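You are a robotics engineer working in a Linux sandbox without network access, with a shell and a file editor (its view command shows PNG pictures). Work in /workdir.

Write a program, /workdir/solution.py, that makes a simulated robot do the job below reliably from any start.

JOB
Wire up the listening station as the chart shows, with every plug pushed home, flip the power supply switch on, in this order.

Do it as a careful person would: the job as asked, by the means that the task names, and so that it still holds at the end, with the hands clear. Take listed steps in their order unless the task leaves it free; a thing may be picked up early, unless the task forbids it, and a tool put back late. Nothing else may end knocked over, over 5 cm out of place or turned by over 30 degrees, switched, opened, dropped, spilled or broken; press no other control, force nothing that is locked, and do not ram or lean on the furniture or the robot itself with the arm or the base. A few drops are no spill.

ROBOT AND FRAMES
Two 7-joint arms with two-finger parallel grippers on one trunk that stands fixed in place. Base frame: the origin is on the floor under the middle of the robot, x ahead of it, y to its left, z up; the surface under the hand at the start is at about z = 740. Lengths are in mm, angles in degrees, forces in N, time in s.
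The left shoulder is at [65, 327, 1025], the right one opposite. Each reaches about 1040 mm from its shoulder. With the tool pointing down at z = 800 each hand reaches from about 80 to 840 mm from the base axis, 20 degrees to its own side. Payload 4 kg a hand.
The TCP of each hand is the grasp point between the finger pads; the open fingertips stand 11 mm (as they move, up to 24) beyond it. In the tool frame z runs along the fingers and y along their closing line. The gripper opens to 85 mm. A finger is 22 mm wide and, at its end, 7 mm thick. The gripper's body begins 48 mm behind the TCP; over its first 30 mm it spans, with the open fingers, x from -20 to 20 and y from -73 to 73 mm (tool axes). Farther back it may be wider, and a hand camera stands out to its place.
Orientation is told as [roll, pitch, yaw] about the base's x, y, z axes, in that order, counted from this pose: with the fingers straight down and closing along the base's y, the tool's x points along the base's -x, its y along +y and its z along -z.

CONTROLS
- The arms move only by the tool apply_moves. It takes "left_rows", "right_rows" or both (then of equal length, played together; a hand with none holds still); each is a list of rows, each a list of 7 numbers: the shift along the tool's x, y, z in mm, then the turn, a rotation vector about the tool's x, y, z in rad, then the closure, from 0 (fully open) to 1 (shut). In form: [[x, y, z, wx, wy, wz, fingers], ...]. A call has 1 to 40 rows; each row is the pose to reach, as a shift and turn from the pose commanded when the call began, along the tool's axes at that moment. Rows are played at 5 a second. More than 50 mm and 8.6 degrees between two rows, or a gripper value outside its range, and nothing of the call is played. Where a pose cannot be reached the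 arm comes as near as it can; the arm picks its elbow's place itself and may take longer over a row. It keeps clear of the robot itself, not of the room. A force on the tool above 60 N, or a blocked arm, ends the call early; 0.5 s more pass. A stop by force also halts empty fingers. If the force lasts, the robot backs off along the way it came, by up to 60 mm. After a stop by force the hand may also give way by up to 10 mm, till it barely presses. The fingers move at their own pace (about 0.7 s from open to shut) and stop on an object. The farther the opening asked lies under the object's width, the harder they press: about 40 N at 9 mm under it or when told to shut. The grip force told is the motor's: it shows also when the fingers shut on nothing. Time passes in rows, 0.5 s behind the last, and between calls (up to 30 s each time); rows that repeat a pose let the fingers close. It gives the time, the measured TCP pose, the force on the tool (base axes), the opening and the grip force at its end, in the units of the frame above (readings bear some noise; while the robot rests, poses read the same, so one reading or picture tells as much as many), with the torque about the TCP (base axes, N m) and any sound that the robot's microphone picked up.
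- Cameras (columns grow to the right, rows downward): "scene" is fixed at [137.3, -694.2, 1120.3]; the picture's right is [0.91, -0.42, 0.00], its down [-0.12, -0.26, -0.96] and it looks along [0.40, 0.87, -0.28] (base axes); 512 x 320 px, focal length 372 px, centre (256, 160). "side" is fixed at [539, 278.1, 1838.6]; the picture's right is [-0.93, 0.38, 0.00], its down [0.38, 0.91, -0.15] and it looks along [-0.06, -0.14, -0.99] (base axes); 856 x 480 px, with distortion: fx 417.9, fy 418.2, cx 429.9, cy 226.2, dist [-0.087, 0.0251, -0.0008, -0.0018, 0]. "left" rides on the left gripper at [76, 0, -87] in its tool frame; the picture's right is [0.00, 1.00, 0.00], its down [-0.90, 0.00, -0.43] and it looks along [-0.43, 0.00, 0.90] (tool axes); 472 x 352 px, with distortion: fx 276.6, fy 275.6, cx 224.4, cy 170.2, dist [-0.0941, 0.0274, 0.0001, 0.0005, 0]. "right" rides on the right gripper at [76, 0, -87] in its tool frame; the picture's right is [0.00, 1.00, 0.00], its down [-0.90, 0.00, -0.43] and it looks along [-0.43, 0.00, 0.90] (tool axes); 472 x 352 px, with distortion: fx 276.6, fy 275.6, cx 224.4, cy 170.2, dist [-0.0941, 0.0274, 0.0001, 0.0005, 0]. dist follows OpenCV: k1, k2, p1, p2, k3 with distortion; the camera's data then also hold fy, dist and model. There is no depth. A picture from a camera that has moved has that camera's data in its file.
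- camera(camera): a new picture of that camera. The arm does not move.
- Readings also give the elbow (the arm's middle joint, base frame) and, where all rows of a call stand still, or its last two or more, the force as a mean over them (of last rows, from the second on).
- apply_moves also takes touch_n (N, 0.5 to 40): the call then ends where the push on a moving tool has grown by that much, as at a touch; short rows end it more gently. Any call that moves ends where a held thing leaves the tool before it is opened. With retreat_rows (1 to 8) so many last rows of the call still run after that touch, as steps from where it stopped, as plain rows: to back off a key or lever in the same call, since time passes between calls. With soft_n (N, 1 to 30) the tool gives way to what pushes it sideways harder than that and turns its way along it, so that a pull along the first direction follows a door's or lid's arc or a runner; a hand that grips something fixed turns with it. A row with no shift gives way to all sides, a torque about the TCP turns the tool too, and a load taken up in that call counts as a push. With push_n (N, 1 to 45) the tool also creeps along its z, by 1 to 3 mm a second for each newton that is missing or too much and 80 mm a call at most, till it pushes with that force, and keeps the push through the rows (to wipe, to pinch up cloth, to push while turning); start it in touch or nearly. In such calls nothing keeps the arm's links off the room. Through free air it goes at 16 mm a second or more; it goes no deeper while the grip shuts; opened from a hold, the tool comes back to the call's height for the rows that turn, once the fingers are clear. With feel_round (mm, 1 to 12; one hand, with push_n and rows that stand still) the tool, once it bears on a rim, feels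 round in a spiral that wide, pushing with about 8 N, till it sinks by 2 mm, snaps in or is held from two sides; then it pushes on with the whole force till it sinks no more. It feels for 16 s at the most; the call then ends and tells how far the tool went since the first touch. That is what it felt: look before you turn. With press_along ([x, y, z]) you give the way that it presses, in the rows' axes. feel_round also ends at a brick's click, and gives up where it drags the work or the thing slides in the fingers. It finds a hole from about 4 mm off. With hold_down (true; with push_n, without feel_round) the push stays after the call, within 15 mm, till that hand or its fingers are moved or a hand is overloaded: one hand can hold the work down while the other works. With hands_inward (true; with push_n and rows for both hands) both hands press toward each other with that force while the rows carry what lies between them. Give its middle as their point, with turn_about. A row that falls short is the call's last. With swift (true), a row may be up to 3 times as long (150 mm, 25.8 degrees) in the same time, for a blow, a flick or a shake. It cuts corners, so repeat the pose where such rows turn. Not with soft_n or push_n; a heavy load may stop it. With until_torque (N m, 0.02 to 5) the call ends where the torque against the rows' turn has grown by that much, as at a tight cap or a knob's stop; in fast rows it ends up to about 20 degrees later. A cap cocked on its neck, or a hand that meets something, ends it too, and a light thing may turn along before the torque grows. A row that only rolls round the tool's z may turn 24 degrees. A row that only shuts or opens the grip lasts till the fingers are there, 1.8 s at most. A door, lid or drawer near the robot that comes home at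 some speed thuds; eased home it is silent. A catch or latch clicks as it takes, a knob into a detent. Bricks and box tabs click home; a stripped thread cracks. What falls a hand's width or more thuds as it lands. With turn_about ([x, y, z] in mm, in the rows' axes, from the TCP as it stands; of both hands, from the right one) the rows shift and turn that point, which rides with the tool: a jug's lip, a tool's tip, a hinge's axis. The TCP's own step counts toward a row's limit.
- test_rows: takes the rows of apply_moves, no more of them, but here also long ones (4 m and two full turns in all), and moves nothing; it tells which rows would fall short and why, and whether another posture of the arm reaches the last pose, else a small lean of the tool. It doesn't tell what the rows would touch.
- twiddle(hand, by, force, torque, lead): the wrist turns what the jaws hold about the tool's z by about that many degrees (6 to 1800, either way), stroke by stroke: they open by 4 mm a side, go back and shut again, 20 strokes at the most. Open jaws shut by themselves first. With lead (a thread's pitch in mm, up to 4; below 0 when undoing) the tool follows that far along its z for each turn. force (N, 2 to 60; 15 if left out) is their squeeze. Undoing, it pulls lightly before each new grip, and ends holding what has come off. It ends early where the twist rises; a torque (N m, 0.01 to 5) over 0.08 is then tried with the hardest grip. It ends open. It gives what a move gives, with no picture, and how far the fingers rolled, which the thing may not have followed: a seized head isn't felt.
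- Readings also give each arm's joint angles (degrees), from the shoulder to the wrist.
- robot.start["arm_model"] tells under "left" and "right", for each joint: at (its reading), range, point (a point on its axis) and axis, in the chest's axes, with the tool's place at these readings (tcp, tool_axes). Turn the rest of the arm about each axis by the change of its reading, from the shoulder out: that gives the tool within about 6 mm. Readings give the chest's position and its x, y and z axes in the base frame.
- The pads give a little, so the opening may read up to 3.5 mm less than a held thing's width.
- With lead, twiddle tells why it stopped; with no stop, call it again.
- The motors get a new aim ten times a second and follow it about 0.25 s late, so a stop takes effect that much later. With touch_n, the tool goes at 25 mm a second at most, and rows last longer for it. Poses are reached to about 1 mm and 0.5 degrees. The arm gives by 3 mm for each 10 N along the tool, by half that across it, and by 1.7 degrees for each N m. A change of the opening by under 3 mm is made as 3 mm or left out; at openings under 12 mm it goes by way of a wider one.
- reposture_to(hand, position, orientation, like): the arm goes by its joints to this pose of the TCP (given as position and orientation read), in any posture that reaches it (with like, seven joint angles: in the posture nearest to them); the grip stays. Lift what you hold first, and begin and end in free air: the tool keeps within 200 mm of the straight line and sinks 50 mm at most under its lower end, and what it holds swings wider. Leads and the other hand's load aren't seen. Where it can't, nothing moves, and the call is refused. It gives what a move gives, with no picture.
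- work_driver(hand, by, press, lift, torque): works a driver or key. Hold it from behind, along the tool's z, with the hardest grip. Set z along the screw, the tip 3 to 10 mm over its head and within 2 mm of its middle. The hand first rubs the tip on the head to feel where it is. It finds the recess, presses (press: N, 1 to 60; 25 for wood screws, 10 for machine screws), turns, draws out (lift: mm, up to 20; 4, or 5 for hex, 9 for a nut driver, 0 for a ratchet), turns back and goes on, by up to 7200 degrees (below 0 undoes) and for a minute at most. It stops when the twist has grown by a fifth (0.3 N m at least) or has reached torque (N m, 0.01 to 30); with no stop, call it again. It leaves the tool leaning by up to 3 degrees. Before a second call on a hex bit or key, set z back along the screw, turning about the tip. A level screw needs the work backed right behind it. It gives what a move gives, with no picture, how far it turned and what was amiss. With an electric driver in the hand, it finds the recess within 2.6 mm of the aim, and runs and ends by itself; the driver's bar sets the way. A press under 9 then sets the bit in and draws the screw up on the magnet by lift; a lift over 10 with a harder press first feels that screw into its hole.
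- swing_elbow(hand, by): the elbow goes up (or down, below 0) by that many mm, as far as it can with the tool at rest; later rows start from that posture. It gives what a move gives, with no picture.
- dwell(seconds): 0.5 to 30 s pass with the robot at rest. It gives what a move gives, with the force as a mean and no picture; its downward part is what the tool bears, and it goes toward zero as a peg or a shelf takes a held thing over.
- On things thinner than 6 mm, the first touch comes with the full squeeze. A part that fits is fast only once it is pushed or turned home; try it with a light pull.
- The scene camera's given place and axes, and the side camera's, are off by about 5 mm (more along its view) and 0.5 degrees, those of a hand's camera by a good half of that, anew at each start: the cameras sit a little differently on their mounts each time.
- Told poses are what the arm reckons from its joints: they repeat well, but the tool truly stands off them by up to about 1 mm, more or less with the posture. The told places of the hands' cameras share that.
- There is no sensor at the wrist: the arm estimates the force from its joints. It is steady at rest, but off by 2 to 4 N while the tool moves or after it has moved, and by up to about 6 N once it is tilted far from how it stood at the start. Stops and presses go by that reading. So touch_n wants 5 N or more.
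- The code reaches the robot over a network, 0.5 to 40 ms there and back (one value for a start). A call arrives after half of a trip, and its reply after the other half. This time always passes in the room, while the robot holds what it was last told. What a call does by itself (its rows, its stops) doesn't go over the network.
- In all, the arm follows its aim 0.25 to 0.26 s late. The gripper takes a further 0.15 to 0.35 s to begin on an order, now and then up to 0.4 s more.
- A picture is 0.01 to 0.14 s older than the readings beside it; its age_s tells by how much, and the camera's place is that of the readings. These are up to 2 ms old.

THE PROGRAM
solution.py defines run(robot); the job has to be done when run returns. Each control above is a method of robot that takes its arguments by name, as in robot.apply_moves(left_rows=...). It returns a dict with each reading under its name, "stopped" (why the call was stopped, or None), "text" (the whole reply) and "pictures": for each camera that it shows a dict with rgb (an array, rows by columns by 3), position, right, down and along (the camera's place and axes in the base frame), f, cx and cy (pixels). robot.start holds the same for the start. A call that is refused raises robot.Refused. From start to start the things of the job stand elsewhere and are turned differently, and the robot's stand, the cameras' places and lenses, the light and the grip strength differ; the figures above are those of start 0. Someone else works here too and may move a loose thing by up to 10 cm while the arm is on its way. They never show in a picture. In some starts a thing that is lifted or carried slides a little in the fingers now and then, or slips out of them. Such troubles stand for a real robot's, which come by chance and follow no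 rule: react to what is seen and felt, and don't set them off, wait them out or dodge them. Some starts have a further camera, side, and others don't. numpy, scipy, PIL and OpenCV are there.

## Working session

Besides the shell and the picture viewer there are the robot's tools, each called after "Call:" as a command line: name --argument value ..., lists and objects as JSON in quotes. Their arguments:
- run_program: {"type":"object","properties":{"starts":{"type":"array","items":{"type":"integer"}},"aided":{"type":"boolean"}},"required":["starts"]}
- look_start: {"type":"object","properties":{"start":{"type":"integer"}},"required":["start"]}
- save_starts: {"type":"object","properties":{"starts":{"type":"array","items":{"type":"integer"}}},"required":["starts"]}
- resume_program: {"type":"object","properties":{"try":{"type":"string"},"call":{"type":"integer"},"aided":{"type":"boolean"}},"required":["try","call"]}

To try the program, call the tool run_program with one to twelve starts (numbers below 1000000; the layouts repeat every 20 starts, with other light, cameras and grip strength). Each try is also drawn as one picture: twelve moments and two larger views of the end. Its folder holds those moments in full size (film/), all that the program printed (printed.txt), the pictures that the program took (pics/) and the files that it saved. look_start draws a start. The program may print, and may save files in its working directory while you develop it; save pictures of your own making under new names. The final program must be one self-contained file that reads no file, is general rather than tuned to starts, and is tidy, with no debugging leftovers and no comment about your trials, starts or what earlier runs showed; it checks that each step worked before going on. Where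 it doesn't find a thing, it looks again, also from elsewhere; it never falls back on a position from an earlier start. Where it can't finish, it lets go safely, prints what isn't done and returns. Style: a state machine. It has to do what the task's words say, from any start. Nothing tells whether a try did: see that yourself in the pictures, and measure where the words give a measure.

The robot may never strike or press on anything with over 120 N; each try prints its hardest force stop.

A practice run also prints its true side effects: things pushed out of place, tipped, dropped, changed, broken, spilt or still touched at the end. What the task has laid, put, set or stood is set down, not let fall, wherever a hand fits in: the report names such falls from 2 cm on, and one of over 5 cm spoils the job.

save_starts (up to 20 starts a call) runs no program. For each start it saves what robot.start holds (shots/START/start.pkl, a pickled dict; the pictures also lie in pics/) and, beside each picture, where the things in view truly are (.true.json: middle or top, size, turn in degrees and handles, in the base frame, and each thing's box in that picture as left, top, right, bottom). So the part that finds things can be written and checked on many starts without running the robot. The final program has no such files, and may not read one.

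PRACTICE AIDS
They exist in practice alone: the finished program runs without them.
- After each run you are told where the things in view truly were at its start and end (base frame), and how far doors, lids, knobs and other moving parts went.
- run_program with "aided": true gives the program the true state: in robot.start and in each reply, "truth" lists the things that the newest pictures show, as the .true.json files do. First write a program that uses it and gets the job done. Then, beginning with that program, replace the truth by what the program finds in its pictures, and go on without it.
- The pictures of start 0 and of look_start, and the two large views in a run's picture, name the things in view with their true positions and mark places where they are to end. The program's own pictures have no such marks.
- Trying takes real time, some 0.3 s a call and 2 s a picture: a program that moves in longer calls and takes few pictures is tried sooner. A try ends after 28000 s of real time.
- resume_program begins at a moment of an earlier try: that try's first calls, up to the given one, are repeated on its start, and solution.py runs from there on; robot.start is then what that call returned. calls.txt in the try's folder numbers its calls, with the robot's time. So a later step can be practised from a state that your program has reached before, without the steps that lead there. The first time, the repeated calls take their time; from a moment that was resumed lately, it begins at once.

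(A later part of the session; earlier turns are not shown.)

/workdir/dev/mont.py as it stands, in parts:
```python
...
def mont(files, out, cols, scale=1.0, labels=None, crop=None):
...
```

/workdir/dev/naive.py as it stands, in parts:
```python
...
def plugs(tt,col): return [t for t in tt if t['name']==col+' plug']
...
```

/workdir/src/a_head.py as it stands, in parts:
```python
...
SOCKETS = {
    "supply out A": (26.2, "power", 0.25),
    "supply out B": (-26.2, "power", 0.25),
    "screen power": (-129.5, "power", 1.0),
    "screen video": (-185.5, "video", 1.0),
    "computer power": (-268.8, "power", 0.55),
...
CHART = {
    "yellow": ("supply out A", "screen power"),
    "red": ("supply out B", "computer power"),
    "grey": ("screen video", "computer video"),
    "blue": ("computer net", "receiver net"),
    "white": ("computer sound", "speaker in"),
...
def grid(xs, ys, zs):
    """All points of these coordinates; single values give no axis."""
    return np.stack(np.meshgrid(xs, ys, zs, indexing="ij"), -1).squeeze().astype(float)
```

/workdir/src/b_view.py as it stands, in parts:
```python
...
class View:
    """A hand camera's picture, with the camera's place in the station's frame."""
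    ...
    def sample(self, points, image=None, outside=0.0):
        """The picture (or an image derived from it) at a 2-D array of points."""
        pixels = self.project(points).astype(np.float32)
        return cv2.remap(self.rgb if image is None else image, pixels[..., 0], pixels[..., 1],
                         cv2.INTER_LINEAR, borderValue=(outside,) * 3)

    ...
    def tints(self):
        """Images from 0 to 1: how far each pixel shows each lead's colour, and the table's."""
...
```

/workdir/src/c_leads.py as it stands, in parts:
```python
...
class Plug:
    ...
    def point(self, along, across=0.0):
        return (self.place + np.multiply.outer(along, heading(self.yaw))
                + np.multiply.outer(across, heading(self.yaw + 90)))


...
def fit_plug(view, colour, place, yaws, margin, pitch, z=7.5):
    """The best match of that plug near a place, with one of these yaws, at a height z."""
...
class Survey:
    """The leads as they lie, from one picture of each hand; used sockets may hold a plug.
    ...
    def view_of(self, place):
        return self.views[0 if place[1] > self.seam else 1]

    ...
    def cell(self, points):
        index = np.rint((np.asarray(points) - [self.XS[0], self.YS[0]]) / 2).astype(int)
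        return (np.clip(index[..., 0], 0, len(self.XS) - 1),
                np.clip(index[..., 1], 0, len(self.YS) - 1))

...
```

```bash
cd /workdir; cat src/e_plan.py src/z_debug.py src/make.sh make.sh 2>/dev/null
```

```text
# ------------------------------------------------------------------------------- planning

PLUG_GAP = (65.0, 300.0)   # least and most y between a lead's plugs while it travels
SLOT = 75                  # half the width of a lead that has been put aside
NEAR_ENOUGH = 25.0         # a plug this near to its place aside stays where it is


def next_hop(ys, goals, pending):
    """Which of the pending plugs (0 is the left one) hops next, and to what y."""
    low, high = PLUG_GAP
    reach = [min(max(goals[0], ys[1] + low), ys[1] + high),
             min(max(goals[1], ys[0] - high), ys[0] - low)]
    k = max(pending, key=lambda k: (abs(reach[k] - goals[k]) < 15, abs(reach[k] - ys[k])))
    return k, goals[k] if abs(reach[k] - goals[k]) < 15 else reach[k]


@lru_cache(maxsize=None)
def count_hops(ys, goals, tolerance):
    ys, count = list(ys), 0
    pending = [k for k in (0, 1) if abs(ys[k] - goals[k]) >= tolerance]
    while pending and count < 12:
        k, ys[k] = next_hop(ys, goals, pending)
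        pending = [other for other in pending if other != k or ys[k] != goals[k]]
        count += 1
    return count


def socket_ys(colour):
    return tuple(SOCKETS[socket][0] for socket in CHART[colour])


def slot_ys(slot):
    return slot + 36, slot - 36


def overlap(first, second):
    return min(first[1], second[1]) - max(first[0], second[0])


def plan_moves(leads, covers):
    """The cheapest series of (colour, slot) that wires everything; no slot means plugging in.

    leads gives each loose lead as (its plugs' ys, its span, how often it was put aside),
    covers the pairs (upper, lower) of leads that lie on each other.
    """
    def moves(state, covers):
        for colour, (ys, span, asides) in state:
            others = tuple(entry for entry in state if entry[0] != colour)
            spans = [lead[1] for _, lead in others]
            buried = 14 * any(lower == colour for _, lower in covers)
            left = frozenset(pair for pair in covers if colour not in pair)

            def cost(goals, tolerance, zone):
                way = (min(span[0], zone[0]) + 40, max(span[1], zone[1]) - 40)
                return (buried + count_hops(ys, goals, tolerance)
                        + sum(0.5 for other in spans if overlap(way, other) > 0)
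                        + sum(min(overlap(zone, other) / 2, 20) for other in spans
                              if overlap(zone, other) > 0))

            goals = socket_ys(colour)
            yield cost(goals, 0, (goals[1] - 15, goals[0] + 15)), (colour, None), others, left
            if asides >= 2:
                continue
            ends = [TABLE_LEFT - 5 - SLOT, TABLE_RIGHT + 30 + SLOT, 50 + SLOT, -690 - SLOT]
            beside = [y for low, high in spans for y in (low - SLOT - 5, high + SLOT + 5)]
            for slot in {10 * round(y / 10) for y in ends + beside if ends[1] <= y <= ends[0]}:
                zone = (slot - SLOT, slot + SLOT)
                if all(overlap(zone, other) <= 0 for other in spans) \
                        and count_hops(ys, slot_ys(slot), NEAR_ENOUGH):
                    placed = tuple(sorted(others + ((colour, (slot_ys(slot), zone, asides + 1)),)))
                    yield cost(slot_ys(slot), NEAR_ENOUGH, zone), (colour, slot), placed, left

    def still_needed(state):
        blocked = sum(any(overlap(socket_ys(colour)[::-1], lead[1]) > -15
                          for other, lead in state if other != colour) for colour, _ in state)
        return blocked + sum(count_hops(lead[0], socket_ys(colour), 0) for colour, lead in state)

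    beam, best = [(0, 0, (), tuple(sorted(leads.items())), frozenset(covers))], (np.inf, ())
    while beam:
        reached = {}
        for _, spent, steps, state, lying in beam:
            for price, step, after, left in moves(state, lying):
                if not after:
                    best = min(best, (spent + price, steps + (step,)), key=lambda plan: plan[0])
                elif spent + price < reached.get((after, left), (np.inf,))[0]:
                    reached[after, left] = (spent + price, steps + (step,))
        ranked = [(spent + still_needed(key[0]), spent, steps, *key)
                  for key, (spent, steps) in reached.items()]
        beam = heapq.nsmallest(200, (entry for entry in ranked if entry[0] < best[0] + 2),
                               key=lambda entry: entry[0])
    return best[1]


def find_clasp(survey):
    """For two leads hooked round each other: the plug to lift across, and the other cable.

    That plug's cable first runs over the other lead and then under it. Once it lies on the
    far side of that first crossing, the other lead is simply on top.
    """
    options = []
    for colour, other in itertools.permutations(survey.cables, 2):
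        cable = survey.cables[colour]
        order = sorted((int(np.linalg.norm(cable - place, axis=1).argmin()), over == colour)
                       for over, under, place in survey.crossings
                       if {over, under} == {colour, other})
        if len(order) < 2:
            continue
        for plug, end, (first, second) in zip(survey.plugs[colour], (0, len(cable)),
                                              (order[:2], order[:-3:-1])):
            if first[1] and not second[1] and not plug.socket:
                options.append((abs(first[0] - end), plug, survey.cables[other]))
    return min(options, key=lambda option: option[0])[1:] if options else None


def hold_pose(plug, tilt, turn=0.0, gap=1.5, along=-2.0):
    """The tool's pose when it holds that plug with its fingertips a gap above its underside."""
    under = SOCKET_HEIGHT - PLUGS[plug.colour].height / 2 if plug.socket else 0.0
    pose = np.array([*plug.point(along), under + gap + 11 * abs(np.sin(np.radians(tilt))),
                     0, tilt, plug.yaw + turn])
    return shifted(pose, *(-FINGERTIP * tool_axes(pose)[:, 2]))


def viewing_pose(arm, place, yaw):
    """A pose that the arm reaches and from which its camera looks down on that place."""
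    for pitch in (5, -5, -15, -25):
        sin, cos = np.sin(np.radians(pitch)), np.cos(np.radians(pitch))
        ahead = (150 + 76 * sin + 87 * cos) * np.tan(np.radians(13 - pitch)) - 76 * cos + 87 * sin
        pose = np.array([*(place - ahead * heading(yaw)), 150, 0, pitch, yaw])
        if arm.reaches(pose):
            break
    return pose


def free_spots(survey, plug, wish, yaws, allowed):
    """Places to set a plug down, the best first: near the wish, clear of everything else."""
    clearance = survey.clearance(plug)
    spots = grid(np.arange(-220, -55, 8), wish[1] + np.arange(-400, 401, 8), yaws).reshape(-1, 3)
    side = PLUGS[plug.colour].width / 2 + 12
    along, across = np.array([(s, 0) for s in range(-40, 30, 8)]
                             + [(s, t) for s in (-13, -2, 9) for t in (-side, side)]).T
    ahead, left = heading(spots[:, 2]).T[:, None], heading(spots[:, 2] + 90).T[:, None]
    outline = spots[:, None, :2] + along[:, None] * ahead + across[:, None] * left
    room = clearance[survey.cell(outline)].min(1)
    cost = (np.abs(spots[:, 1] - wish[1]) + 0.5 * np.abs(spots[:, 0] - wish[0])
            + 0.6 * np.abs(spots[:, 2]) + 2 * np.maximum(20 - room, 0) + 25 * np.maximum(9 - room, 0))
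    cost += 400 * ~allowed(spots[:, :2])
    for other in survey.plugs[plug.colour]:
        if other is not plug:
            apart = np.linalg.norm(outline[:, 2] - other.point(-BODY / 2 - BOOT), axis=1)
            cost += 6 * np.maximum(apart - PLUG_GAP[1] - 25, 0)
    return [Plug(plug.colour, spots[k, :2], spots[k, 2]) for k in np.argsort(cost)[:1500]]




# ======================= development wrapper (not part of the final program) =======================
import pickle as _pk, time as _time, traceback as _tb
def _things(r):
    t=r.get('truth') or []
    return t if isinstance(t,list) else t['things']
class _Proxy:
    def __init__(s,r): s._r=r; s.start=r.start; s.Refused=r.Refused; s.n=0; s.truth=[]; s.log=[]; s.job=None
    def __getattr__(s,k):
        f=getattr(s._r,k)
        def g(**kw):
            s.n+=1; r=f(**kw)
            if k=='camera': s.truth=_things(r)
            s.log.append((s.n,k,kw,{a:b for a,b in r.items() if a!='pictures'}))
            odd=[a for a in r if 'reach' in a or 'short' in a]
            if k=='apply_moves' and (odd or (r['stopped'] and 'touch_n' not in kw) or ('heard' in r and r['heard'] not in('snap',))): print('      ! call',s.n,r['stopped'],odd,r.get('heard'))
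            if k=='test_rows' and 'fall short' in r['text']: print('      ! test',r['text'][:150])
            return r
        return g
def _true_plugs(px,arm,col):
    out=[]
    for t in px.truth:
        if t['name']==col+' plug':
            c=(np.array(t['centre'],float)-arm.station[:3])@rotation([0,0,arm.station[3]]); yaw=wrap(t['yaw']+90)
            out.append((np.append(c[:2]+heading(yaw)*(5-PLUGS[col].tip/2),c[2]),yaw,t['tilt']))
    return out
def _f(a,n=0): return np.round(np.asarray(a,float),n).tolist() if n else np.round(np.asarray(a,float)).astype(int).tolist()
def run(robot):
    px=_Proxy(robot); job=Job(px); state=job.take_posture
    import os
    push0=job.push
    def push(seat):
        n=len(px.log); a=job.hop.arm; p0=a.pose; col=job.hop.plug.colour
        T=_true_plugs(px,a,col); msg=''
        if T:
            c,yaw,tilt=min(T,key=lambda t:np.linalg.norm(t[0]-p0[:3])); msg='true plug y,z err %s yaw %d tilt %d'%(_f([c[1]-SOCKETS[job.hop.goal.socket][0],c[2]-30],1),yaw,tilt)
        ok=push0(seat)
        L=[(round(float(a.from_base([*r[a.name+'_position'],0,0,0])[0]-seat[0]),1),round(r.get(a.name+'_mean force',r[a.name+'_wrist_force'])[0]),*(['S'] if 'heard' in r else [])) for _,k,kw,r in px.log[n:]]
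        print('      push',ok,'err',_f((p0-seat)[1:3],1),'dy',round(seat[1]-job.goal_pose()[1],1),msg,L); return ok
    job.push=push
    try:
        while state:
            name=state.__name__; n0=px.n; t0=_time.process_time(); state=state(); cpu=_time.process_time()-t0; h=job.hop; nx=state and state.__name__
            tag='%4.0fs #%d'%(job.rig.reply['time'],px.n)
            if name=='calibrate_cameras': print(tag,[_f(np.r_[a.mount,a.station],2) for a in job.arms])
            elif name=='survey_table':
                sv=job.survey
                _pk.dump(dict(P=[dict(v.picture,mount=a.mount,station=a.station) for v,a in zip(sv.views,job.arms)],used=set(job.used),call=px.n,truth=px.truth),open('sv_%03d.pkl'%px.n,'wb'))
                seat=' '.join('%s%.1f/%.2f'%(p.colour[0],p.place[0],p.score) for pl in sv.plugs.values() for p in pl if p.socket)
                low=[(p.colour,_f(p.place),round(p.score,2)) for pl in sv.plugs.values() for p in pl if not p.socket and p.score<.58]
                miss=[c for c,pl in sv.plugs.items() if len(pl)<2]
                print(tag,'survey home',len(job.home),[o[0]+'>'+u[0] for o,u,_ in sv.crossings] or '',low or '',('MISSING',miss) if miss else '',seat if (len(job.home) in (10,) or os.environ.get('V') or set(job.home)!=job.used) else '')
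            elif name=='inspect_plug':
                print(tag,'HOP',job.task,h.plug.colour,_f([*h.plug.place,h.plug.yaw]),'->',h.goal and (h.goal.socket or _f([*h.goal.place,h.goal.yaw])),h.arm.name,{k:v for k,v in h.grip.items() if (k,v) not in (('tilt',-15),('turn',0))} or '',nx if nx!='grasp_plug' else '')
            elif name=='grasp_plug' and (nx!='carry_plug' or abs(h.offset)>1.3 or abs(h.arm.reading('opening')-PLUGS[h.plug.colour].width)>.6): print(tag,'   grasp ->',nx,'opening',h.arm.reading('opening'),'dz',round(h.arm.pose[2]-h.start[2],1),'F',_f(h.arm.force))
            elif name=='carry_plug' and (nx not in('insert_plug','set_down') or np.abs(h.arm.force).max()>5 or abs(h.arm.reading('opening')-PLUGS[h.plug.colour].width)>.6): print(tag,'   carry ->',nx,'opening',h.arm.reading('opening'),'F',_f(h.arm.force))
            elif name in('set_aside','flip_switch','fetch_stray','locate_station'): print(tag,name,'->',nx)
    except (GiveUp, robot.Refused) as reason:
        print('Stopping:',reason); job.abandon()
    except Exception: print(_tb.format_exc())
    finally: _pk.dump(px.log,open('log.pkl','wb'))
    job.report()
#!/bin/sh
# make.sh [debug]
cd /workdir/src
cat a_head.py b_view.py c_leads.py d_arm.py e_plan.py f_job.py > ../solution.py
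[ "$1" = debug ] && cat z_debug.py >> ../solution.py
python3 -m py_compile ../solution.py && wc -l ../solution.py
```

```bash
cd /workdir; cat src/f_job.py
```

```text
# -------------------------------------------------------------------------------- the job

SEARCH_POSES = [(430, 250, 1080, -12), (380, 330, 1120, -22), (470, 200, 1120, 0)]   # x, y, z, pitch
CALIBRATION_POSES = [(-70, 0, 130, 0, 0, 0), (-70, 0, 110, 25, -20, 0), (-70, 40, 95, 0, -25, -35),
                     (-55, 0, 70, 0, -25, 0), (-70, -40, 95, 0, -25, 35), (-70, 0, 110, -25, -20, 0)]
SURVEY_SHIFTS = [(0, 0, 0), (-50, 40, 20), (-20, -50, -20)]
CARRY_HEIGHT = 45.0
PUSH_LIMIT = 50.0          # N
PUSH_GIVE = 0.47           # mm that the arm yields for each N when it pushes a plug
MOST_HOPS = 90


class GiveUp(Exception):
    """The job can't be finished."""


@dataclass
class Hop:
    """One plug's way from where it lies to a socket or to a free spot."""
    plug: Plug
    wish: np.ndarray           # where to set it down if it doesn't go into a socket
    socket: str = None
    allowed: object = None     # tells which spots will do
    last: bool = False         # it is this plug's last hop to its place aside
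    arm: Arm = None
    grip: dict = field(default_factory=dict)
    start: np.ndarray = None   # the tool's pose at the grasp
    goal: Plug = None
    offset: float = 0.0        # how much higher than planned the fingers hold it


class Job:
    """The state machine. Each state is a method that returns the next one."""

    def __init__(self, robot):
        self.rig = Rig(robot)
        self.arms = self.rig.arms
        self.used = set()          # sockets that a plug was pushed into
        self.home = {}             # sockets that took their plug, with the x it then showed at
        self.asides = Counter()
        self.tries = Counter()
        self.task = self.hop = self.survey = None
        self.placed = set()
        self.switched = False

    def count(self, what, most, complaint):
        self.tries[what] += 1
        if self.tries[what] > most:
            raise GiveUp(complaint)
        return self.tries[what] - 1

    # ---- getting ready

    def take_posture(self):
        self.count("posture", 3, "the arms don't get into their working posture")
        try:
            for arm in self.arms[::-1]:
                self.rig.reply = self.rig.robot.reposture_to(
                    hand=arm.name, position=[430, 330 * arm.side, 1080], orientation=[0, 0, 0],
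                    like=WORK_POSTURE)
        except self.rig.robot.Refused:
            self.rig.move({arm: [(400, 450 * arm.side, 1100, 0, 0, 0)] for arm in self.arms})
            return self.take_posture
        return self.locate_station

    def locate_station(self):
        x, y, z, pitch = SEARCH_POSES[self.count("search", 3, "the station wasn't found")]
        for arm in self.arms:
            arm.station = np.zeros(4)
        self.rig.move({arm: [(x, y * arm.side, z, 0, pitch, 0)] for arm in self.arms}, settle=1)
        station, match = find_station([arm.picture() for arm in self.arms])
        if match < 0.65:
            return self.locate_station
        for arm in self.arms:
            arm.station = station
        return self.calibrate_cameras

    def calibrate_cameras(self):
        pictures = []
        for pose in CALIBRATION_POSES:
            self.rig.move({arm: [shifted(pose, y=-335 + 205 * arm.side)] for arm in self.arms},
                          settle=1)
            pictures.append([arm.picture() for arm in self.arms])
        fits = calibrate(list(zip(*pictures)), self.arms[0].station)
        if fits is None:
            self.withdraw()
            return self.locate_station
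        for arm, fit in zip(self.arms, fits):
            arm.mount, arm.station = fit
        return self.survey_table

    def withdraw(self, shift=(0, 0, 0)):
        """Both hands go up, open, to where they overlook the table."""
        for arm in self.arms:
            arm.opening_asked = FULL_OPENING
        self.rig.move({arm: [shifted((-108, -315 + 255 * arm.side, 300, 0, 10, 0), *shift)]
                       for arm in self.arms}, settle=1)

    # ---- deciding

    def survey_table(self):
        for shift in SURVEY_SHIFTS:
            self.withdraw(shift)
            self.survey = Survey([arm.look() for arm in self.arms], self.used)
            if all(len(plugs) == 2 for plugs in self.survey.plugs.values()):
                break
        stuck = {plug.socket: plug for plugs in self.survey.plugs.values() for plug in plugs
                 if plug.socket}
        self.used = set(stuck)
        for socket, depth in list(self.home.items()):
            if socket not in stuck or (depth is not None and stuck[socket].place[0] < depth - 3):
                del self.home[socket]
            elif depth is None:
                self.home[socket] = stuck[socket].place[0]
        if len(self.home) == 2 * len(CHART):
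            return self.flip_switch
        self.count("hops", MOST_HOPS, "the leads don't go where they should")
        for socket in self.used - set(self.home):
            self.hop = Hop(stuck[socket], stuck[socket].place - [70, 0], socket)
            return self.inspect_plug
        return self.choose_hop

    def choose_hop(self):
        survey = self.survey
        clasp = find_clasp(survey)
        if clasp and self.task is None and self.tries["clasps"] < 4:
            self.tries["clasps"] += 1
            self.hop = self.hop_across(*clasp)
            return self.inspect_plug
        loose = [colour for colour in survey.cables]
        if not loose:
            return self.fetch_stray
        if self.task is None or self.task[0] not in loose or self.task_is_blocked():
            leads = {colour: (tuple(round(plug.place[1]) for plug in survey.plugs[colour]),
                              survey.span(colour),
                              2 if self.used & set(CHART[colour]) else self.asides[colour])
                     for colour in loose}
            task = plan_moves(leads, {crossing[:2] for crossing in survey.crossings})[0]
            if task != self.task:
                self.task, self.placed = task, set()
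                self.asides[task[0]] += task[1] is not None
        colour, slot = self.task
        plugs = survey.plugs[colour]
        ys = [plug.place[1] for plug in plugs]
        goals = socket_ys(colour) if slot is None else slot_ys(slot)
        pending = [k for k in (0, 1) if not plugs[k].socket and k not in self.placed
                   and (slot is None or abs(ys[k] - goals[k]) >= NEAR_ENOUGH)]
        if not pending:
            self.task = None
            return self.choose_hop
        k, y = next_hop(ys, goals, pending)
        last, side = y == goals[k], 1 if k == 0 else -1
        self.hop = Hop(plugs[k], np.array([-70.0 if last else -100.0, y]),
                       CHART[colour][k] if last and slot is None else None,
                       lambda spots: side * (spots[:, 1] - ys[1 - k]) > 50, last and slot is not None)
        return self.inspect_plug

    def task_is_blocked(self):
        colour, slot = self.task
        zone = socket_ys(colour)[::-1] if slot is None else (slot - SLOT, slot + SLOT)
        return any(overlap(zone, self.survey.span(other)) > 20
                   for other in self.survey.cables if other != colour)

    @staticmethod
    def hop_across(plug, cable):
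        """A hop that takes a plug into another lead's loop, or out of it."""
        outline = cable.astype(np.float32)

        def depth(point):
            return cv2.pointPolygonTest(outline, (float(point[0]), float(point[1])), True)

        sign = -np.sign(depth(plug.place))
        return Hop(plug, plug.place,
                   allowed=lambda spots: np.array([sign * depth(spot) > 15 for spot in spots]))

    def fetch_stray(self):
        """A plug is out of sight: draw its lead onto the table by the other plug."""
        self.count("strays", 4, "a plug wasn't found")
        for colour, plugs in self.survey.plugs.items():
            if len(plugs) == 1 and not plugs[0].socket:
                y = plugs[0].place[1]
                self.hop = Hop(plugs[0], np.array([-60.0, y + (250 if y < -315 else -250)]))
                return self.inspect_plug
        return self.survey_table

    def arrange(self, arms, crowded, test):
        """Choose the hand, its hold and the goal of the hop. Tells whether there is a way."""
        hop, plug = self.hop, self.hop.plug
        yaw = plug.yaw if abs(plug.yaw) < YAW_LIMIT + 20 else wrap(plug.yaw + 180)
        turn = np.clip(yaw, -YAW_LIMIT, YAW_LIMIT) - plug.yaw
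        backwards = turn if abs(turn) > 90 else 0.0
        misses = self.tries["grasp", plug.colour]
        grips = [dict(tilt=tilt, gap=5.0, along=(-2, 7, -9)[misses // 2 % 3]) if crowded
                 else dict(tilt=tilt) for tilt in ((0, -15, 12) if crowded else (-15, -28, 0, 12))]
        holds = [(arm, grip) for grip in grips for arm in arms
                 if arm.reaches(hold_pose(plug, turn=turn, **grip))]
        goals = []
        if hop.socket and not crowded and not backwards:
            goals.append(seated_plug(plug.colour, hop.socket))
        yaws = np.clip([-25, 0, 25], -YAW_LIMIT - backwards, YAW_LIMIT - backwards)
        goals += free_spots(self.survey, plug, hop.wish, yaws,
                            hop.allowed or (lambda spots: np.ones(len(spots), bool)))
        tests = 0
        for goal in goals if holds else []:
            options = []
            for arm, grip in holds:
                ends = [hold_pose(plug, turn=turn, **grip), hold_pose(goal, turn=backwards, **grip)]
                if arm.reaches(ends[1]):
                    strain = max(abs(arm.stretch(end) - 340) for end in ends)
                    options.append((strain + 300 * grips.index(grip), arm, grip, ends))
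            for _, arm, grip, (start, end) in sorted(options, key=lambda option: option[0]):
                way = [shifted(start, z=CARRY_HEIGHT), start, *self.carry_path(start, end, goal), end]
                if not test or arm.can_follow(*way):
                    hop.arm, hop.goal, hop.grip = arm, goal, dict(grip, turn=backwards)
                    hop.start = start
                    return True
                tests += 1
                if tests > 25:
                    return False
        return False

    @staticmethod
    def carry_path(start, end, goal):
        """Up, along the table clear of the devices, and down to just short of the goal."""
        height = min(start[2], end[2]) + CARRY_HEIGHT - (24 if goal.socket and start[2] > 45 else 0)
        path = [start.copy(), start.copy(), end.copy(), end.copy(), end.copy()]
        path[1][0], path[2][0] = min(start[0], -80), min(end[0] - 25, -80)
        if goal.socket:
            path[3][0] = path[4][0] = end[0] - PLUGS[goal.colour].tip - 12
        else:
            path[4][2] += 12
        for pose in path[:4]:
            pose[2] = height
        return path

    # ---- one hop

    def inspect_plug(self):
        hop, colour = self.hop, self.hop.plug.colour
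        self.count(("grasp", colour), 10, f"the {colour} plug can't be picked up")
        refused = self.tries["refused"] % 2 and self.tries["last arm"]
        if not (self.arrange([arm for arm in self.arms if arm.side != refused], False, False)
                or self.arrange(self.arms, True, False)):
            raise GiveUp(f"the {colour} plug is out of reach")
        arm = hop.arm
        idle = self.arms[arm is self.arms[0]]
        arm.opening_asked = PLUGS[colour].width + 14
        self.rig.move({arm: [viewing_pose(arm, hop.plug.place, hop.start[5])],
                       idle: [idle.from_base([400, 480 * idle.side, 1050, 0, 0, 0])]}, settle=1)
        crowded = False
        if not hop.plug.socket:
            view = arm.look()
            plug = fit_plug(view, colour, hop.plug.place, hop.plug.yaw + np.arange(-12, 13, 2), 9, 0.5)
            if plug.score < 0.45:
                return self.survey_table
            hop.plug.place, hop.plug.yaw = plug.place, plug.yaw
            crowded = is_crowded(view, plug) or self.tries["grasp", colour] > 3
        if not self.arrange([arm], crowded, True):
            self.tries["refused"] += 1
            self.tries["last arm"] = arm.side
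            return self.survey_table
        self.tries["refused"] = 0
        return self.grasp_plug

    def grasp_plug(self):
        hop, arm, kind = self.hop, self.hop.arm, PLUGS[self.hop.plug.colour]
        if not arm.move(shifted(hop.start, z=60), shifted(hop.start, z=20), step=35):
            return self.let_go
        if arm.move(hop.start, touch_n=12):
            arm.place(hop.start, 1.2)
        careful = "gap" in hop.grip
        if arm.pose[2] > hop.start[2] + (12 if careful else 2.5):
            return self.let_go
        opening = arm.grip(0)
        if not (3 < opening < 30 if careful else abs(opening - kind.width) < 2.5):
            return self.let_go
        hop.offset = arm.pose[2] - hop.start[2]
        return self.insert_plug if hop.plug.socket else self.carry_plug

    def goal_pose(self):
        return shifted(hold_pose(self.hop.goal, **self.hop.grip), z=self.hop.offset)

    def is_holding(self):
        return self.hop.arm.reading("opening") > 3

    def carry_plug(self):
        hop, arm = self.hop, self.hop.arm
        path = self.carry_path(arm.pose, self.goal_pose(), hop.goal)
        arrived = arm.move(*path, step=25, settle=1)
        if not self.is_holding():
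            return self.let_go
        self.tries["grasp", hop.plug.colour] = 0
        if not arrived:
            return self.set_aside
        return self.insert_plug if hop.goal.socket else self.set_down

    def set_down(self):
        hop, arm = self.hop, self.hop.arm
        arm.move(self.goal_pose(), touch_n=10)
        if hop.last and self.is_holding():
            self.placed.add([plug is hop.plug for plug in self.survey.plugs[hop.plug.colour]].index(True))
        return self.let_go

    def set_aside(self):
        """Lay the held plug down on the nearest free spot, to be picked up afresh."""
        hop, arm = self.hop, self.hop.arm
        here = arm.pose
        wish = np.array([min(here[0], -90), here[1]])
        for hop.goal in free_spots(self.survey, hop.plug, wish, [here[5] - hop.grip["turn"]] * 2,
                                   hop.allowed or (lambda spots: np.ones(len(spots), bool))):
            if arm.reaches(self.goal_pose()):
                break
        end = self.goal_pose()
        arm.move([*end[:2], here[2] + 15, *end[3:]], shifted(end, z=12), step=20)
        hop.last = False
        return self.set_down

    def insert_plug(self):
        hop, arm, socket = self.hop, self.hop.arm, self.hop.goal.socket
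        kind, seat = PLUGS[hop.plug.colour], self.goal_pose()
        attempt = self.count(("insert", socket), 7, f"the plug doesn't go into {socket}")
        self.used.add(socket)
        if hop.plug.socket and self.push(seat):
            return self.mark_home
        aims = [(0, 0)] + ([(0, 2), (0, -2), (2, 0), (-2, 0)] if attempt % 2 else [])
        for y, z in aims:
            front = shifted(seat, -kind.tip - 12, y, z)
            if arm.pose[0] > front[0] + 3:
                arm.nudge(x=front[0] - arm.pose[0], step=6)
            if not self.is_holding():
                return self.let_go
            arm.place(front)
            if (y, z) == (0, 0):
                seen = find_socket(arm.look(), socket, 5)
                seat[1] += 0 if seen is None else np.clip(seen[1] - SOCKETS[socket][0], -2, 2)
            arm.place(shifted(seat, -kind.tip - 6, y, z))
            if self.push(shifted(seat, 0, y, z)):
                return self.mark_home
        arm.nudge(x=seat[0] - kind.tip - 20 - arm.pose[0], step=6)
        return self.set_aside if self.is_holding() else self.let_go

    def push(self, seat):
        """Push straight on, harder step by step, till the plug snaps home. Ends unloaded."""
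        arm = self.hop.arm
        rest, aim = arm.force[0], arm.pose[0]
        step, snapped = max(seat[0] - 3 - aim, 4), False
        while aim < seat[0] + 35 and step > 1:
            if not arm.nudge(x=step, step=4, settle=1):
                return snapped or self.rig.heard("snap")
            aim += step
            snapped = snapped or self.rig.heard("snap")
            load = rest - arm.force[0]
            if snapped and load > 7:
                break
            step = min(5, (PUSH_LIMIT - load) * PUSH_GIVE)
        arm.nudge(x=min(arm.pose[0] - aim + 1, 0), step=10)
        return snapped or self.rig.heard("snap")

    def mark_home(self):
        self.home[self.hop.goal.socket] = None
        self.tries["grasp", self.hop.plug.colour] = 0
        return self.let_go

    def let_go(self):
        arm = self.hop.arm
        arm.grip(max(PLUGS[self.hop.plug.colour].width, arm.reading("opening")) + 10
                 if arm.opening_asked == 0 else arm.opening_asked)
        back = -20 * heading(arm.pose[5])
        arm.move(shifted(arm.pose, z=25), shifted(arm.pose, *back, 100))
        return self.survey_table

    # ---- the switch

    def flip_switch(self):
        attempt = self.count("switch", 4, "the switch doesn't click")
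        arm, idle = self.arms
        arm.opening_asked = 0
        self.rig.move({arm: [(SWITCH[0] + 35, SWITCH[1], 180, 0, 0, 0)],
                       idle: [idle.from_base([400, 480 * idle.side, 1050, 0, 0, 0])]}, settle=1)
        view = arm.look()
        points = SWITCH + grid(np.arange(-25, 25.1, 0.5), np.arange(-20, 20.1, 0.5), 3)
        red, green, blue = np.moveaxis(view.sample(points), -1, 0)
        rocker = red > 1.5 * np.maximum(green, blue)
        if rocker.sum() < 600:
            self.withdraw()
            return self.flip_switch
        middle = np.percentile(points[rocker], [3, 97], axis=0).mean(0)
        pose = np.array([middle[0] + (8, 6, 9.5, 8)[attempt], middle[1], SWITCH[2] + 12, 0, -15, 0])
        pose = shifted(pose, *(tool_axes(pose) @ [-11, 0, -FINGERTIP]))
        arm.move(shifted(pose, z=40), pose, step=25)
        arm.place(pose)
        rest = arm.force[2]
        arm.move(shifted(pose, z=-14), touch_n=6)
        clicked = self.rig.heard("click")
        for _ in range(12):
            if clicked or arm.force[2] - rest > PUSH_LIMIT - 6:
                break
            arm.nudge(z=-2, settle=1)
            clicked = self.rig.heard("click")
        arm.nudge(z=70)
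        self.switched = clicked or self.rig.heard("click")
        self.withdraw()
        return None if self.switched else self.flip_switch

    # ---- the end

    def abandon(self):
        """Put down what a hand still holds and take both hands away."""
        if self.hop and self.hop.arm and self.hop.arm.opening_asked == 0 and self.is_holding():
            self.set_aside()
            self.set_down()
            self.let_go()
        if self.survey:
            self.withdraw()

    def report(self):
        missing = [f"{colour} plug in {socket}" for colour, sockets in CHART.items()
                   for socket in sockets if socket not in self.home]
        missing += [] if self.switched else ["power supply switched on"]
        print("Not done: " + ", ".join(missing) if missing else "Wired up and switched on.")


def run(robot):
    job = Job(robot)
    state = job.take_posture
    try:
        while state:
            state = state()
    except (GiveUp, robot.Refused) as reason:
        print(f"Stopping: {reason}")
        job.abandon()
    job.report()
```

```bash
cd /workdir; cat dev/tsurvey.py; cat dev/mont.py; cat dev/orth.py; ls runs/011_start0 | head -80; ls runs/011_start0/pics | wc -l
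```

```text
import sys; sys.path.insert(0,'/workdir/dev')
from orth import *
import cv2,time
COL=dict(yellow=(255,160,0),red=(255,0,255),grey=(0,0,0),blue=(0,255,255),white=(120,120,255))
def draw(sv,res=1.5):
    G=S.grid(np.arange(10,-310,-res),np.arange(280,-900,-res),3); V=sv.views
    im=np.ascontiguousarray(np.where(G[...,1:2]>sv.seam,V[0].sample(G),V[1].sample(G)).clip(0,255).astype(np.uint8))
    px=lambda p:(int((280-p[1])/res),int((10-p[0])/res))
    for c,cab in sv.cables.items():
        for p in cab[::3]: cv2.circle(im,px(p),0,COL[c],1)
    for c,pl in sv.plugs.items():
        for p in pl: cv2.arrowedLine(im,px(p.place),px(p.point(40)),COL[c],1)
    for o,u,p in sv.crossings: cv2.circle(im,px(p),6,COL[o],1)
    return im
if __name__=='__main__':
  ims=[]
  for d in DIRS:
    V,P=views(d); t=time.time(); S.DEBUG.clear(); sv=S.Survey(V,set()); t=time.time()-t
    T=[]
    for p in P:
        tt=p['truth']; tt=tt if isinstance(tt,list) else tt['things']; st=p['station']
        for q in tt:
            if q['name'].endswith('plug'):
                col=q['name'].split()[0]; c=(np.array(q['centre'])-st[:3])@S.rotation([0,0,st[3]])
                T.append((col,c[:2]+S.heading(q['yaw']+90)*(5-S.PLUGS[col].tip/2),q['yaw']+90))
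    out=[]
    for c,pl in sv.plugs.items():
        for p in pl:
            q=min((q for q in T if q[0]==c),key=lambda q:np.linalg.norm(q[1]-p.place))
            out.append('%s%.2f/%.0f/%.0f'%(c[0],p.score,np.linalg.norm(q[1]-p.place),S.wrap(q[2]-p.yaw)))
    print(d.split('_')[1],'%.1fs'%t,' '.join(out)); print('     ',[(o[0]+'>'+u[0],*p.astype(int).tolist(),s,m) for o,u,p,s,m in S.DEBUG])
    ims.append(draw(sv))
  mont(ims,'dev/m.png',2,1,labels=[d.split('_')[1] for d in DIRS])
import sys, os
from PIL import Image, ImageDraw
def mont(files, out, cols, scale=1.0, labels=None, crop=None):
    ims=[]
    for i,f in enumerate(files):
        im = Image.open(f).convert('RGB') if isinstance(f,str) else Image.fromarray(f)
        if crop: im=im.crop(crop)
        if scale!=1: im=im.resize((int(im.width*scale),int(im.height*scale)),Image.LANCZOS)
        d=ImageDraw.Draw(im); d.text((3,3),str(labels[i]) if labels else (f[-28:] if isinstance(f,str) else str(i)),fill=(255,255,0))
        ims.append(im)
    w=max(i.width for i in ims); h=max(i.height for i in ims)
    rows=(len(ims)+cols-1)//cols
    M=Image.new('RGB',(w*cols,h*rows))
    for i,im in enumerate(ims): M.paste(im,((i%cols)*w,(i//cols)*h))
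    M.save(out)
if __name__=='__main__':
    mont(sys.argv[4:],sys.argv[1],int(sys.argv[2]),float(sys.argv[3]))
import sys,glob,pickle; sys.path[:0]=['/workdir','/workdir/dev']
import numpy as np, solution as S
from mont import mont
def views(d,name='survey'):
    P=[pickle.load(open(f'{d}/{name}_{h}.pkl','rb')) for h in ('left','right')]
    return [S.View(p,p['mount'],p['station']) for p in P],P
DIRS=sorted(glob.glob('/workdir/runs/00[89]_start*'),key=lambda s:int(s.split('start')[1]))
if __name__=='__main__':
    ims=[]
    for d in DIRS:
        V,P=views(d); G=S.grid(np.arange(-330,11),np.arange(-900,281),5)
        im=np.where(G[...,1:2]>-320,V[0].sample(G),V[1].sample(G))
        ims.append(im[::-1,::-1].clip(0,255).astype(np.uint8))
    mont(ims,'dev/m.png',2,.72,labels=[d.split('_')[1] for d in DIRS])
calls.txt
film
film.png
log.pkl
pics
printed.txt
solution.py
sv_026.pkl
sv_039.pkl
sv_052.pkl
sv_072.pkl
sv_091.pkl
sv_104.pkl
sv_117.pkl
sv_155.pkl
sv_168.pkl
sv_187.pkl
sv_291.pkl
sv_326.pkl
sv_356.pkl
sv_375.pkl
sv_402.pkl
sv_429.pkl
sv_448.pkl
sv_467.pkl
sv_480.pkl
sv_499.pkl
sv_525.pkl
sv_553.pkl
sv_566.pkl
sv_579.pkl
sv_592.pkl
sv_605.pkl
sv_618.pkl
sv_639.pkl
sv_659.pkl
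sv_672.pkl
sv_692.pkl
sv_714.pkl
348
```

View /workdir/start0/pics/000_side.png

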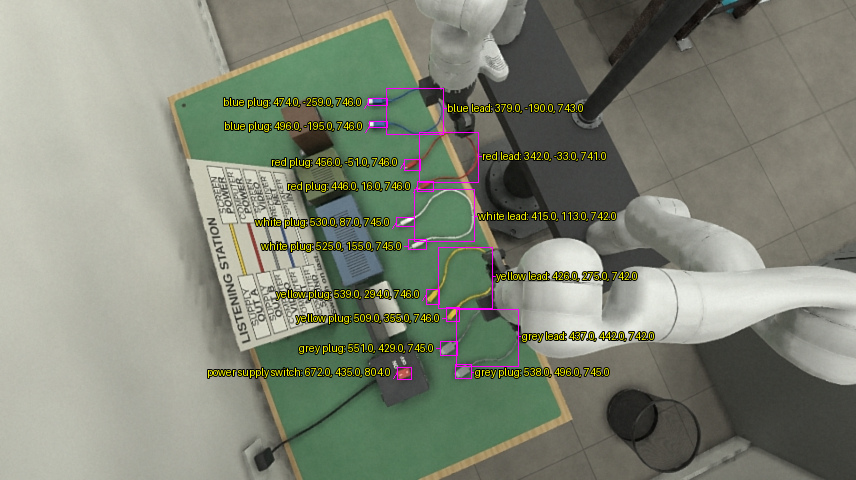

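```bash
cd /workdir; cat > dev/svs.py <<'EOF'
import sys,glob,pickle; sys.path[:0]=['/workdir','/workdir/dev']
import numpy as np, solution as S, cv2
from mont import mont
COL=dict(yellow=(255,160,0),red=(255,0,255),grey=(0,0,0),blue=(0,255,255),white=(120,120,255))
def load(f):
    D=pickle.load(open(f,'rb')); V=[S.View(p,p['mount'],p['station']) for p in D['P']]
    return V,D
def ortho(V,res=1.5,seam=None):
    G=S.grid(np.arange(40,-310,-res),np.arange(280,-900,-res),3)
    seam=(V[0].position[1]+V[1].position[1])/2
    return np.ascontiguousarray(np.where(G[...,1:2]>seam,V[0].sample(G),V[1].sample(G)).clip(0,255).astype(np.uint8))
def draw(sv,res=1.5,marks=True):
    im=ortho(sv.views,res)
    px=lambda p:(int((280-p[1])/res),int((40-p[0])/res))
    if marks:
      for c,cab in sv.cables.items():
        for p in cab[::4]: cv2.circle(im,px(p),0,COL[c],1)
      for c,pl in sv.plugs.items():
        for p in pl: cv2.arrowedLine(im,px(p.point(16)),px(p.point(45)),COL[c],1)
      for o,u,p in sv.crossings: cv2.circle(im,px(p),6,COL[o],1)
    return im
if __name__=='__main__':
    d=sys.argv[1]; F=sorted(glob.glob(d+'/sv_*.pkl'))
    if len(sys.argv)>2: F=[f for f in F if any(int(f.split('_')[-1][:-4])==int(a) for a in sys.argv[2:])]
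    ims=[]
    for f in F:
        V,D=load(f); ims.append(draw(S.Survey(V,D['used'])))
    mont(ims,'dev/m.png',2,1,labels=[f.split('_')[-1][:-4] for f in F])
EOF
python3 dev/svs.py runs/011_start0 91 104 117 155 168 187 291 356 480 566 579 714
```

```text
(no output)
```

View /workdir/dev/m.png

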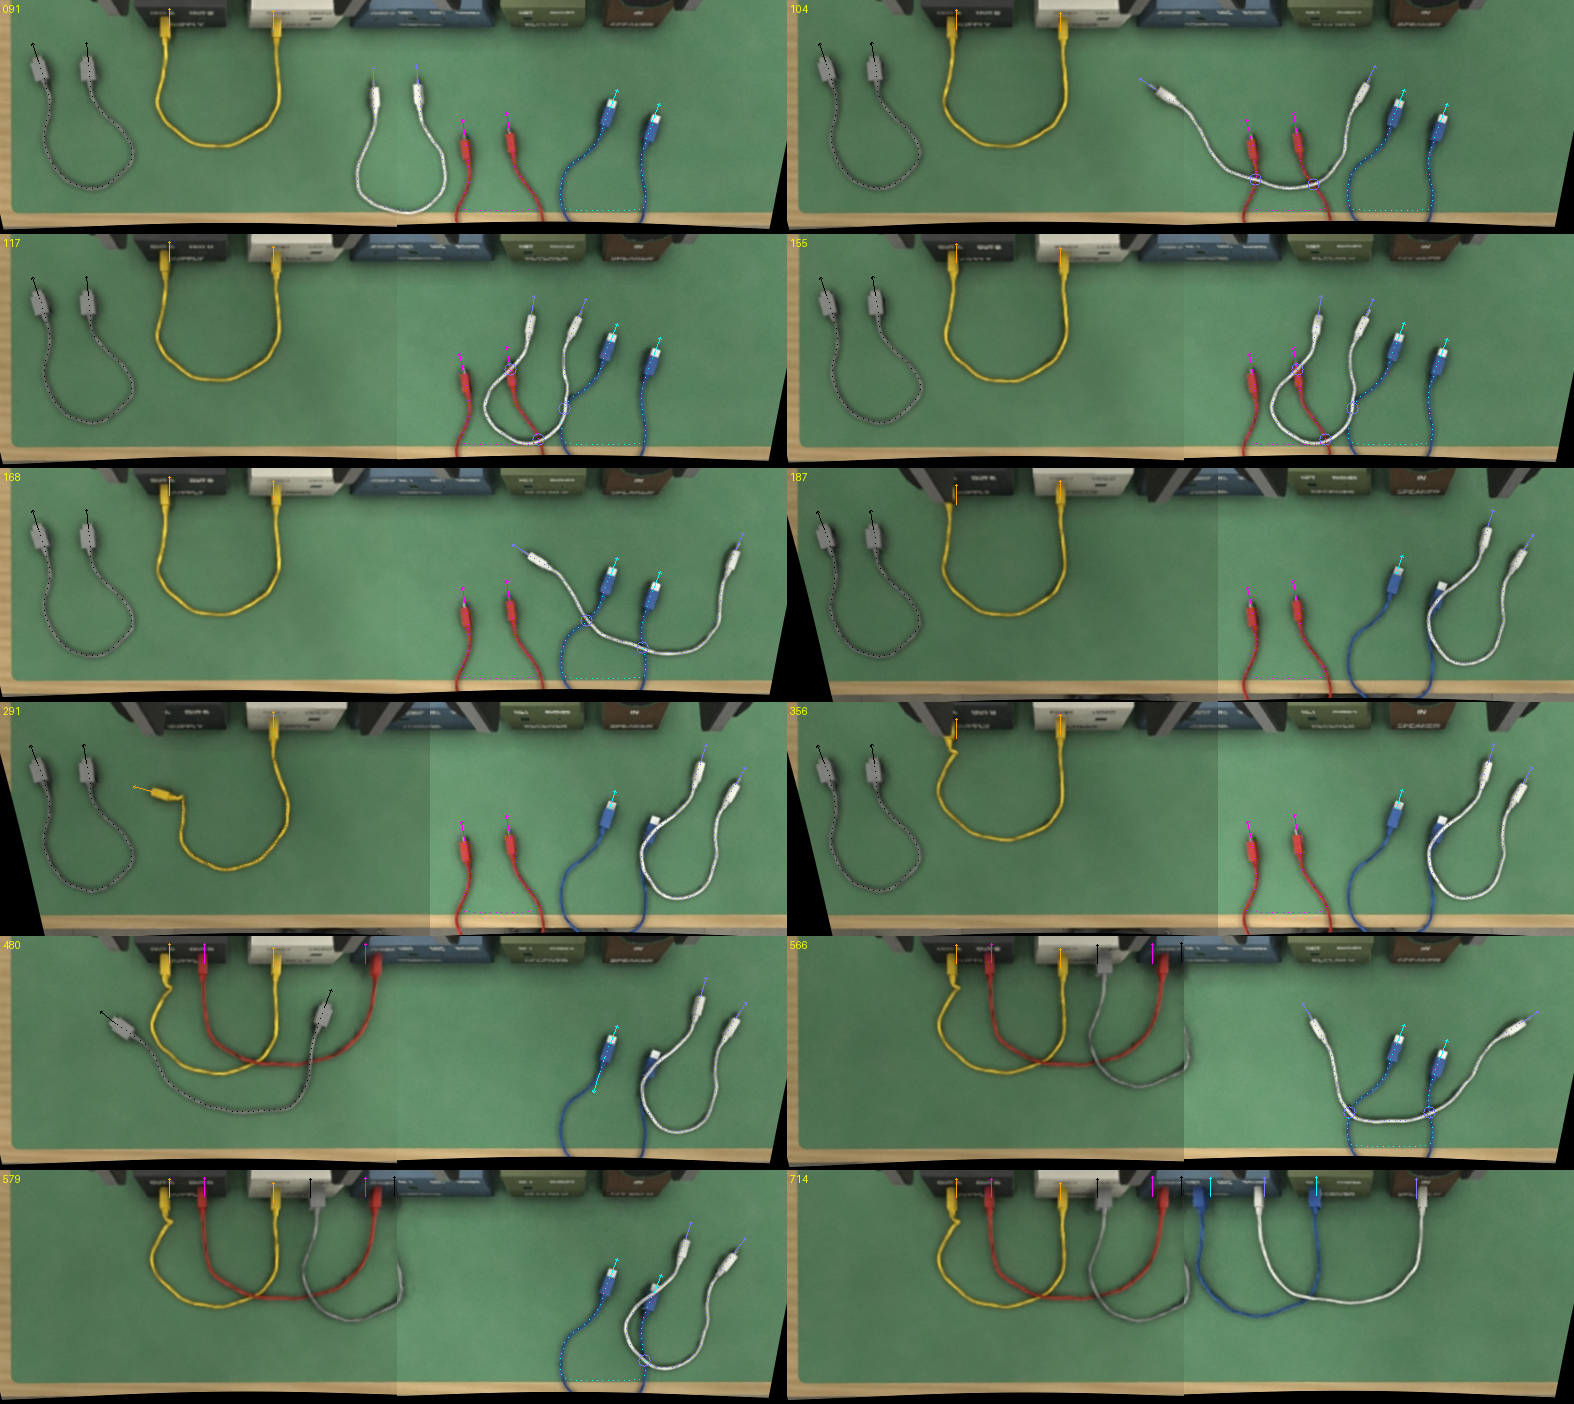

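```bash
cd /workdir; cat > dev/edge.py <<'EOF'
import sys,json; sys.path[:0]=['/workdir','/workdir/dev']
import numpy as np, solution as S, pickle
from PIL import Image
from mont import mont
D=pickle.load(open('shots/0/start.pkl','rb'))
p=D['pictures']['side']; V=S.View(p,np.zeros(6),np.array([629.5,435,740,0]))
G=S.grid(np.arange(350,-400,-1.5),np.arange(400,-1150,-1.5),0)
im=np.ascontiguousarray(V.sample(G).clip(0,255).astype(np.uint8))
import cv2
for y in range(300,-1101,-100): cv2.putText(im,str(y),(int((400-y)/1.5)-12,490),0,.35,(255,255,0)); cv2.line(im,(int((400-y)/1.5),470),(int((400-y)/1.5),478),(255,255,0))
mont([im],'dev/m.png',1)
EOF
python3 dev/edge.py; sed -n 1,12p runs/011_start0/calls.txt | cut -c1-200; nproc
```

```text
1 13.0 s reposture_to
2 27.3 s reposture_to
3 28.4 s apply_moves
4 28.4 s camera
5 28.5 s camera
6 31.5 s apply_moves
7 31.6 s camera
8 31.6 s camera
9 33.4 s apply_moves
10 33.4 s camera
11 33.4 s camera
12 35.7 s apply_moves
2
```

View /workdir/dev/m.png

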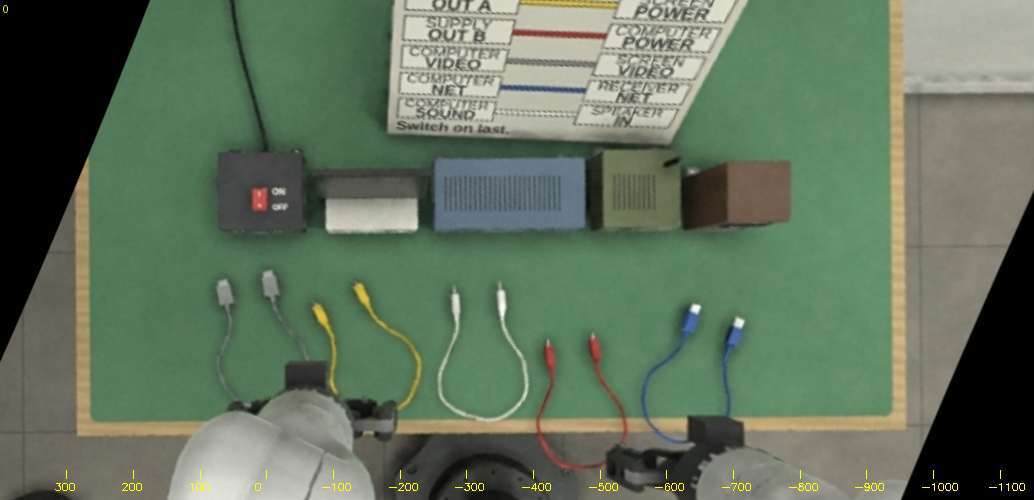

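```bash
cd /workdir; cat > dev/t1.py <<'EOF'
from svs import *
ims=[]
for n in (187,291,356,480,579):
    V,D=load('runs/011_start0/sv_%03d.pkl'%n); sv=S.Survey(V,D['used'])
    thick=cv2.blur(sv.maps['blue'],(5,5)); pl=np.array([-160.,-692]); v=sv.view_of(pl)
    i,j=sv.cell(pl); p=S.fit_plug(v,'blue',pl,range(0,360,15),14,1.5); p=S.fit_plug(v,'blue',p.place,p.yaw+np.arange(-9,10,3),3,1.)
    print(n,thick[i-8:i+9,j-8:j+9].max(),p)
    G=S.grid(np.arange(-110,-220,-.5),np.arange(-600,-740,-.5),7)
    a=v.sample(G).clip(0,255).astype(np.uint8); t=np.stack([v.sample(G,v.tints[c]) for c in('white','table','blue')],-1)
    ims+=[a,(t*255).astype(np.uint8)]
mont(ims,'dev/m.png',4,1)
rows={}
for f in sorted(glob.glob('runs/011_start0/sv_*.pkl')):
    V,D=load(f)
    if abs(V[0].position[1]+60)>20: continue
    for c,ss in S.CHART.items():
        for s in ss:
            y=S.SOCKETS[s][0]; v=V[0 if y>-330 else 1]
            m=v.sample(S.grid(np.arange(-26,-11),y+np.arange(-3,4),33),v.tints[c]).mean()
            rows.setdefault((s,s in D['used']),[]).append(round(float(m),2))
for k,v in sorted(rows.items()): print(k,min(v),max(v))
EOF
cd dev; cd ..; PYTHONPATH=dev python3 dev/t1.py
```

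```text
Traceback (most recent call last):
  File "/workdir/dev/t1.py", line 1, in <module>
    from svs import *
  File "/workdir/dev/svs.py", line 2, in <module>
    import numpy as np, solution as S, cv2
  File "/workdir/solution.py", line 17, in <module>
    import cv2
ModuleNotFoundError: No module named 'cv2'
```

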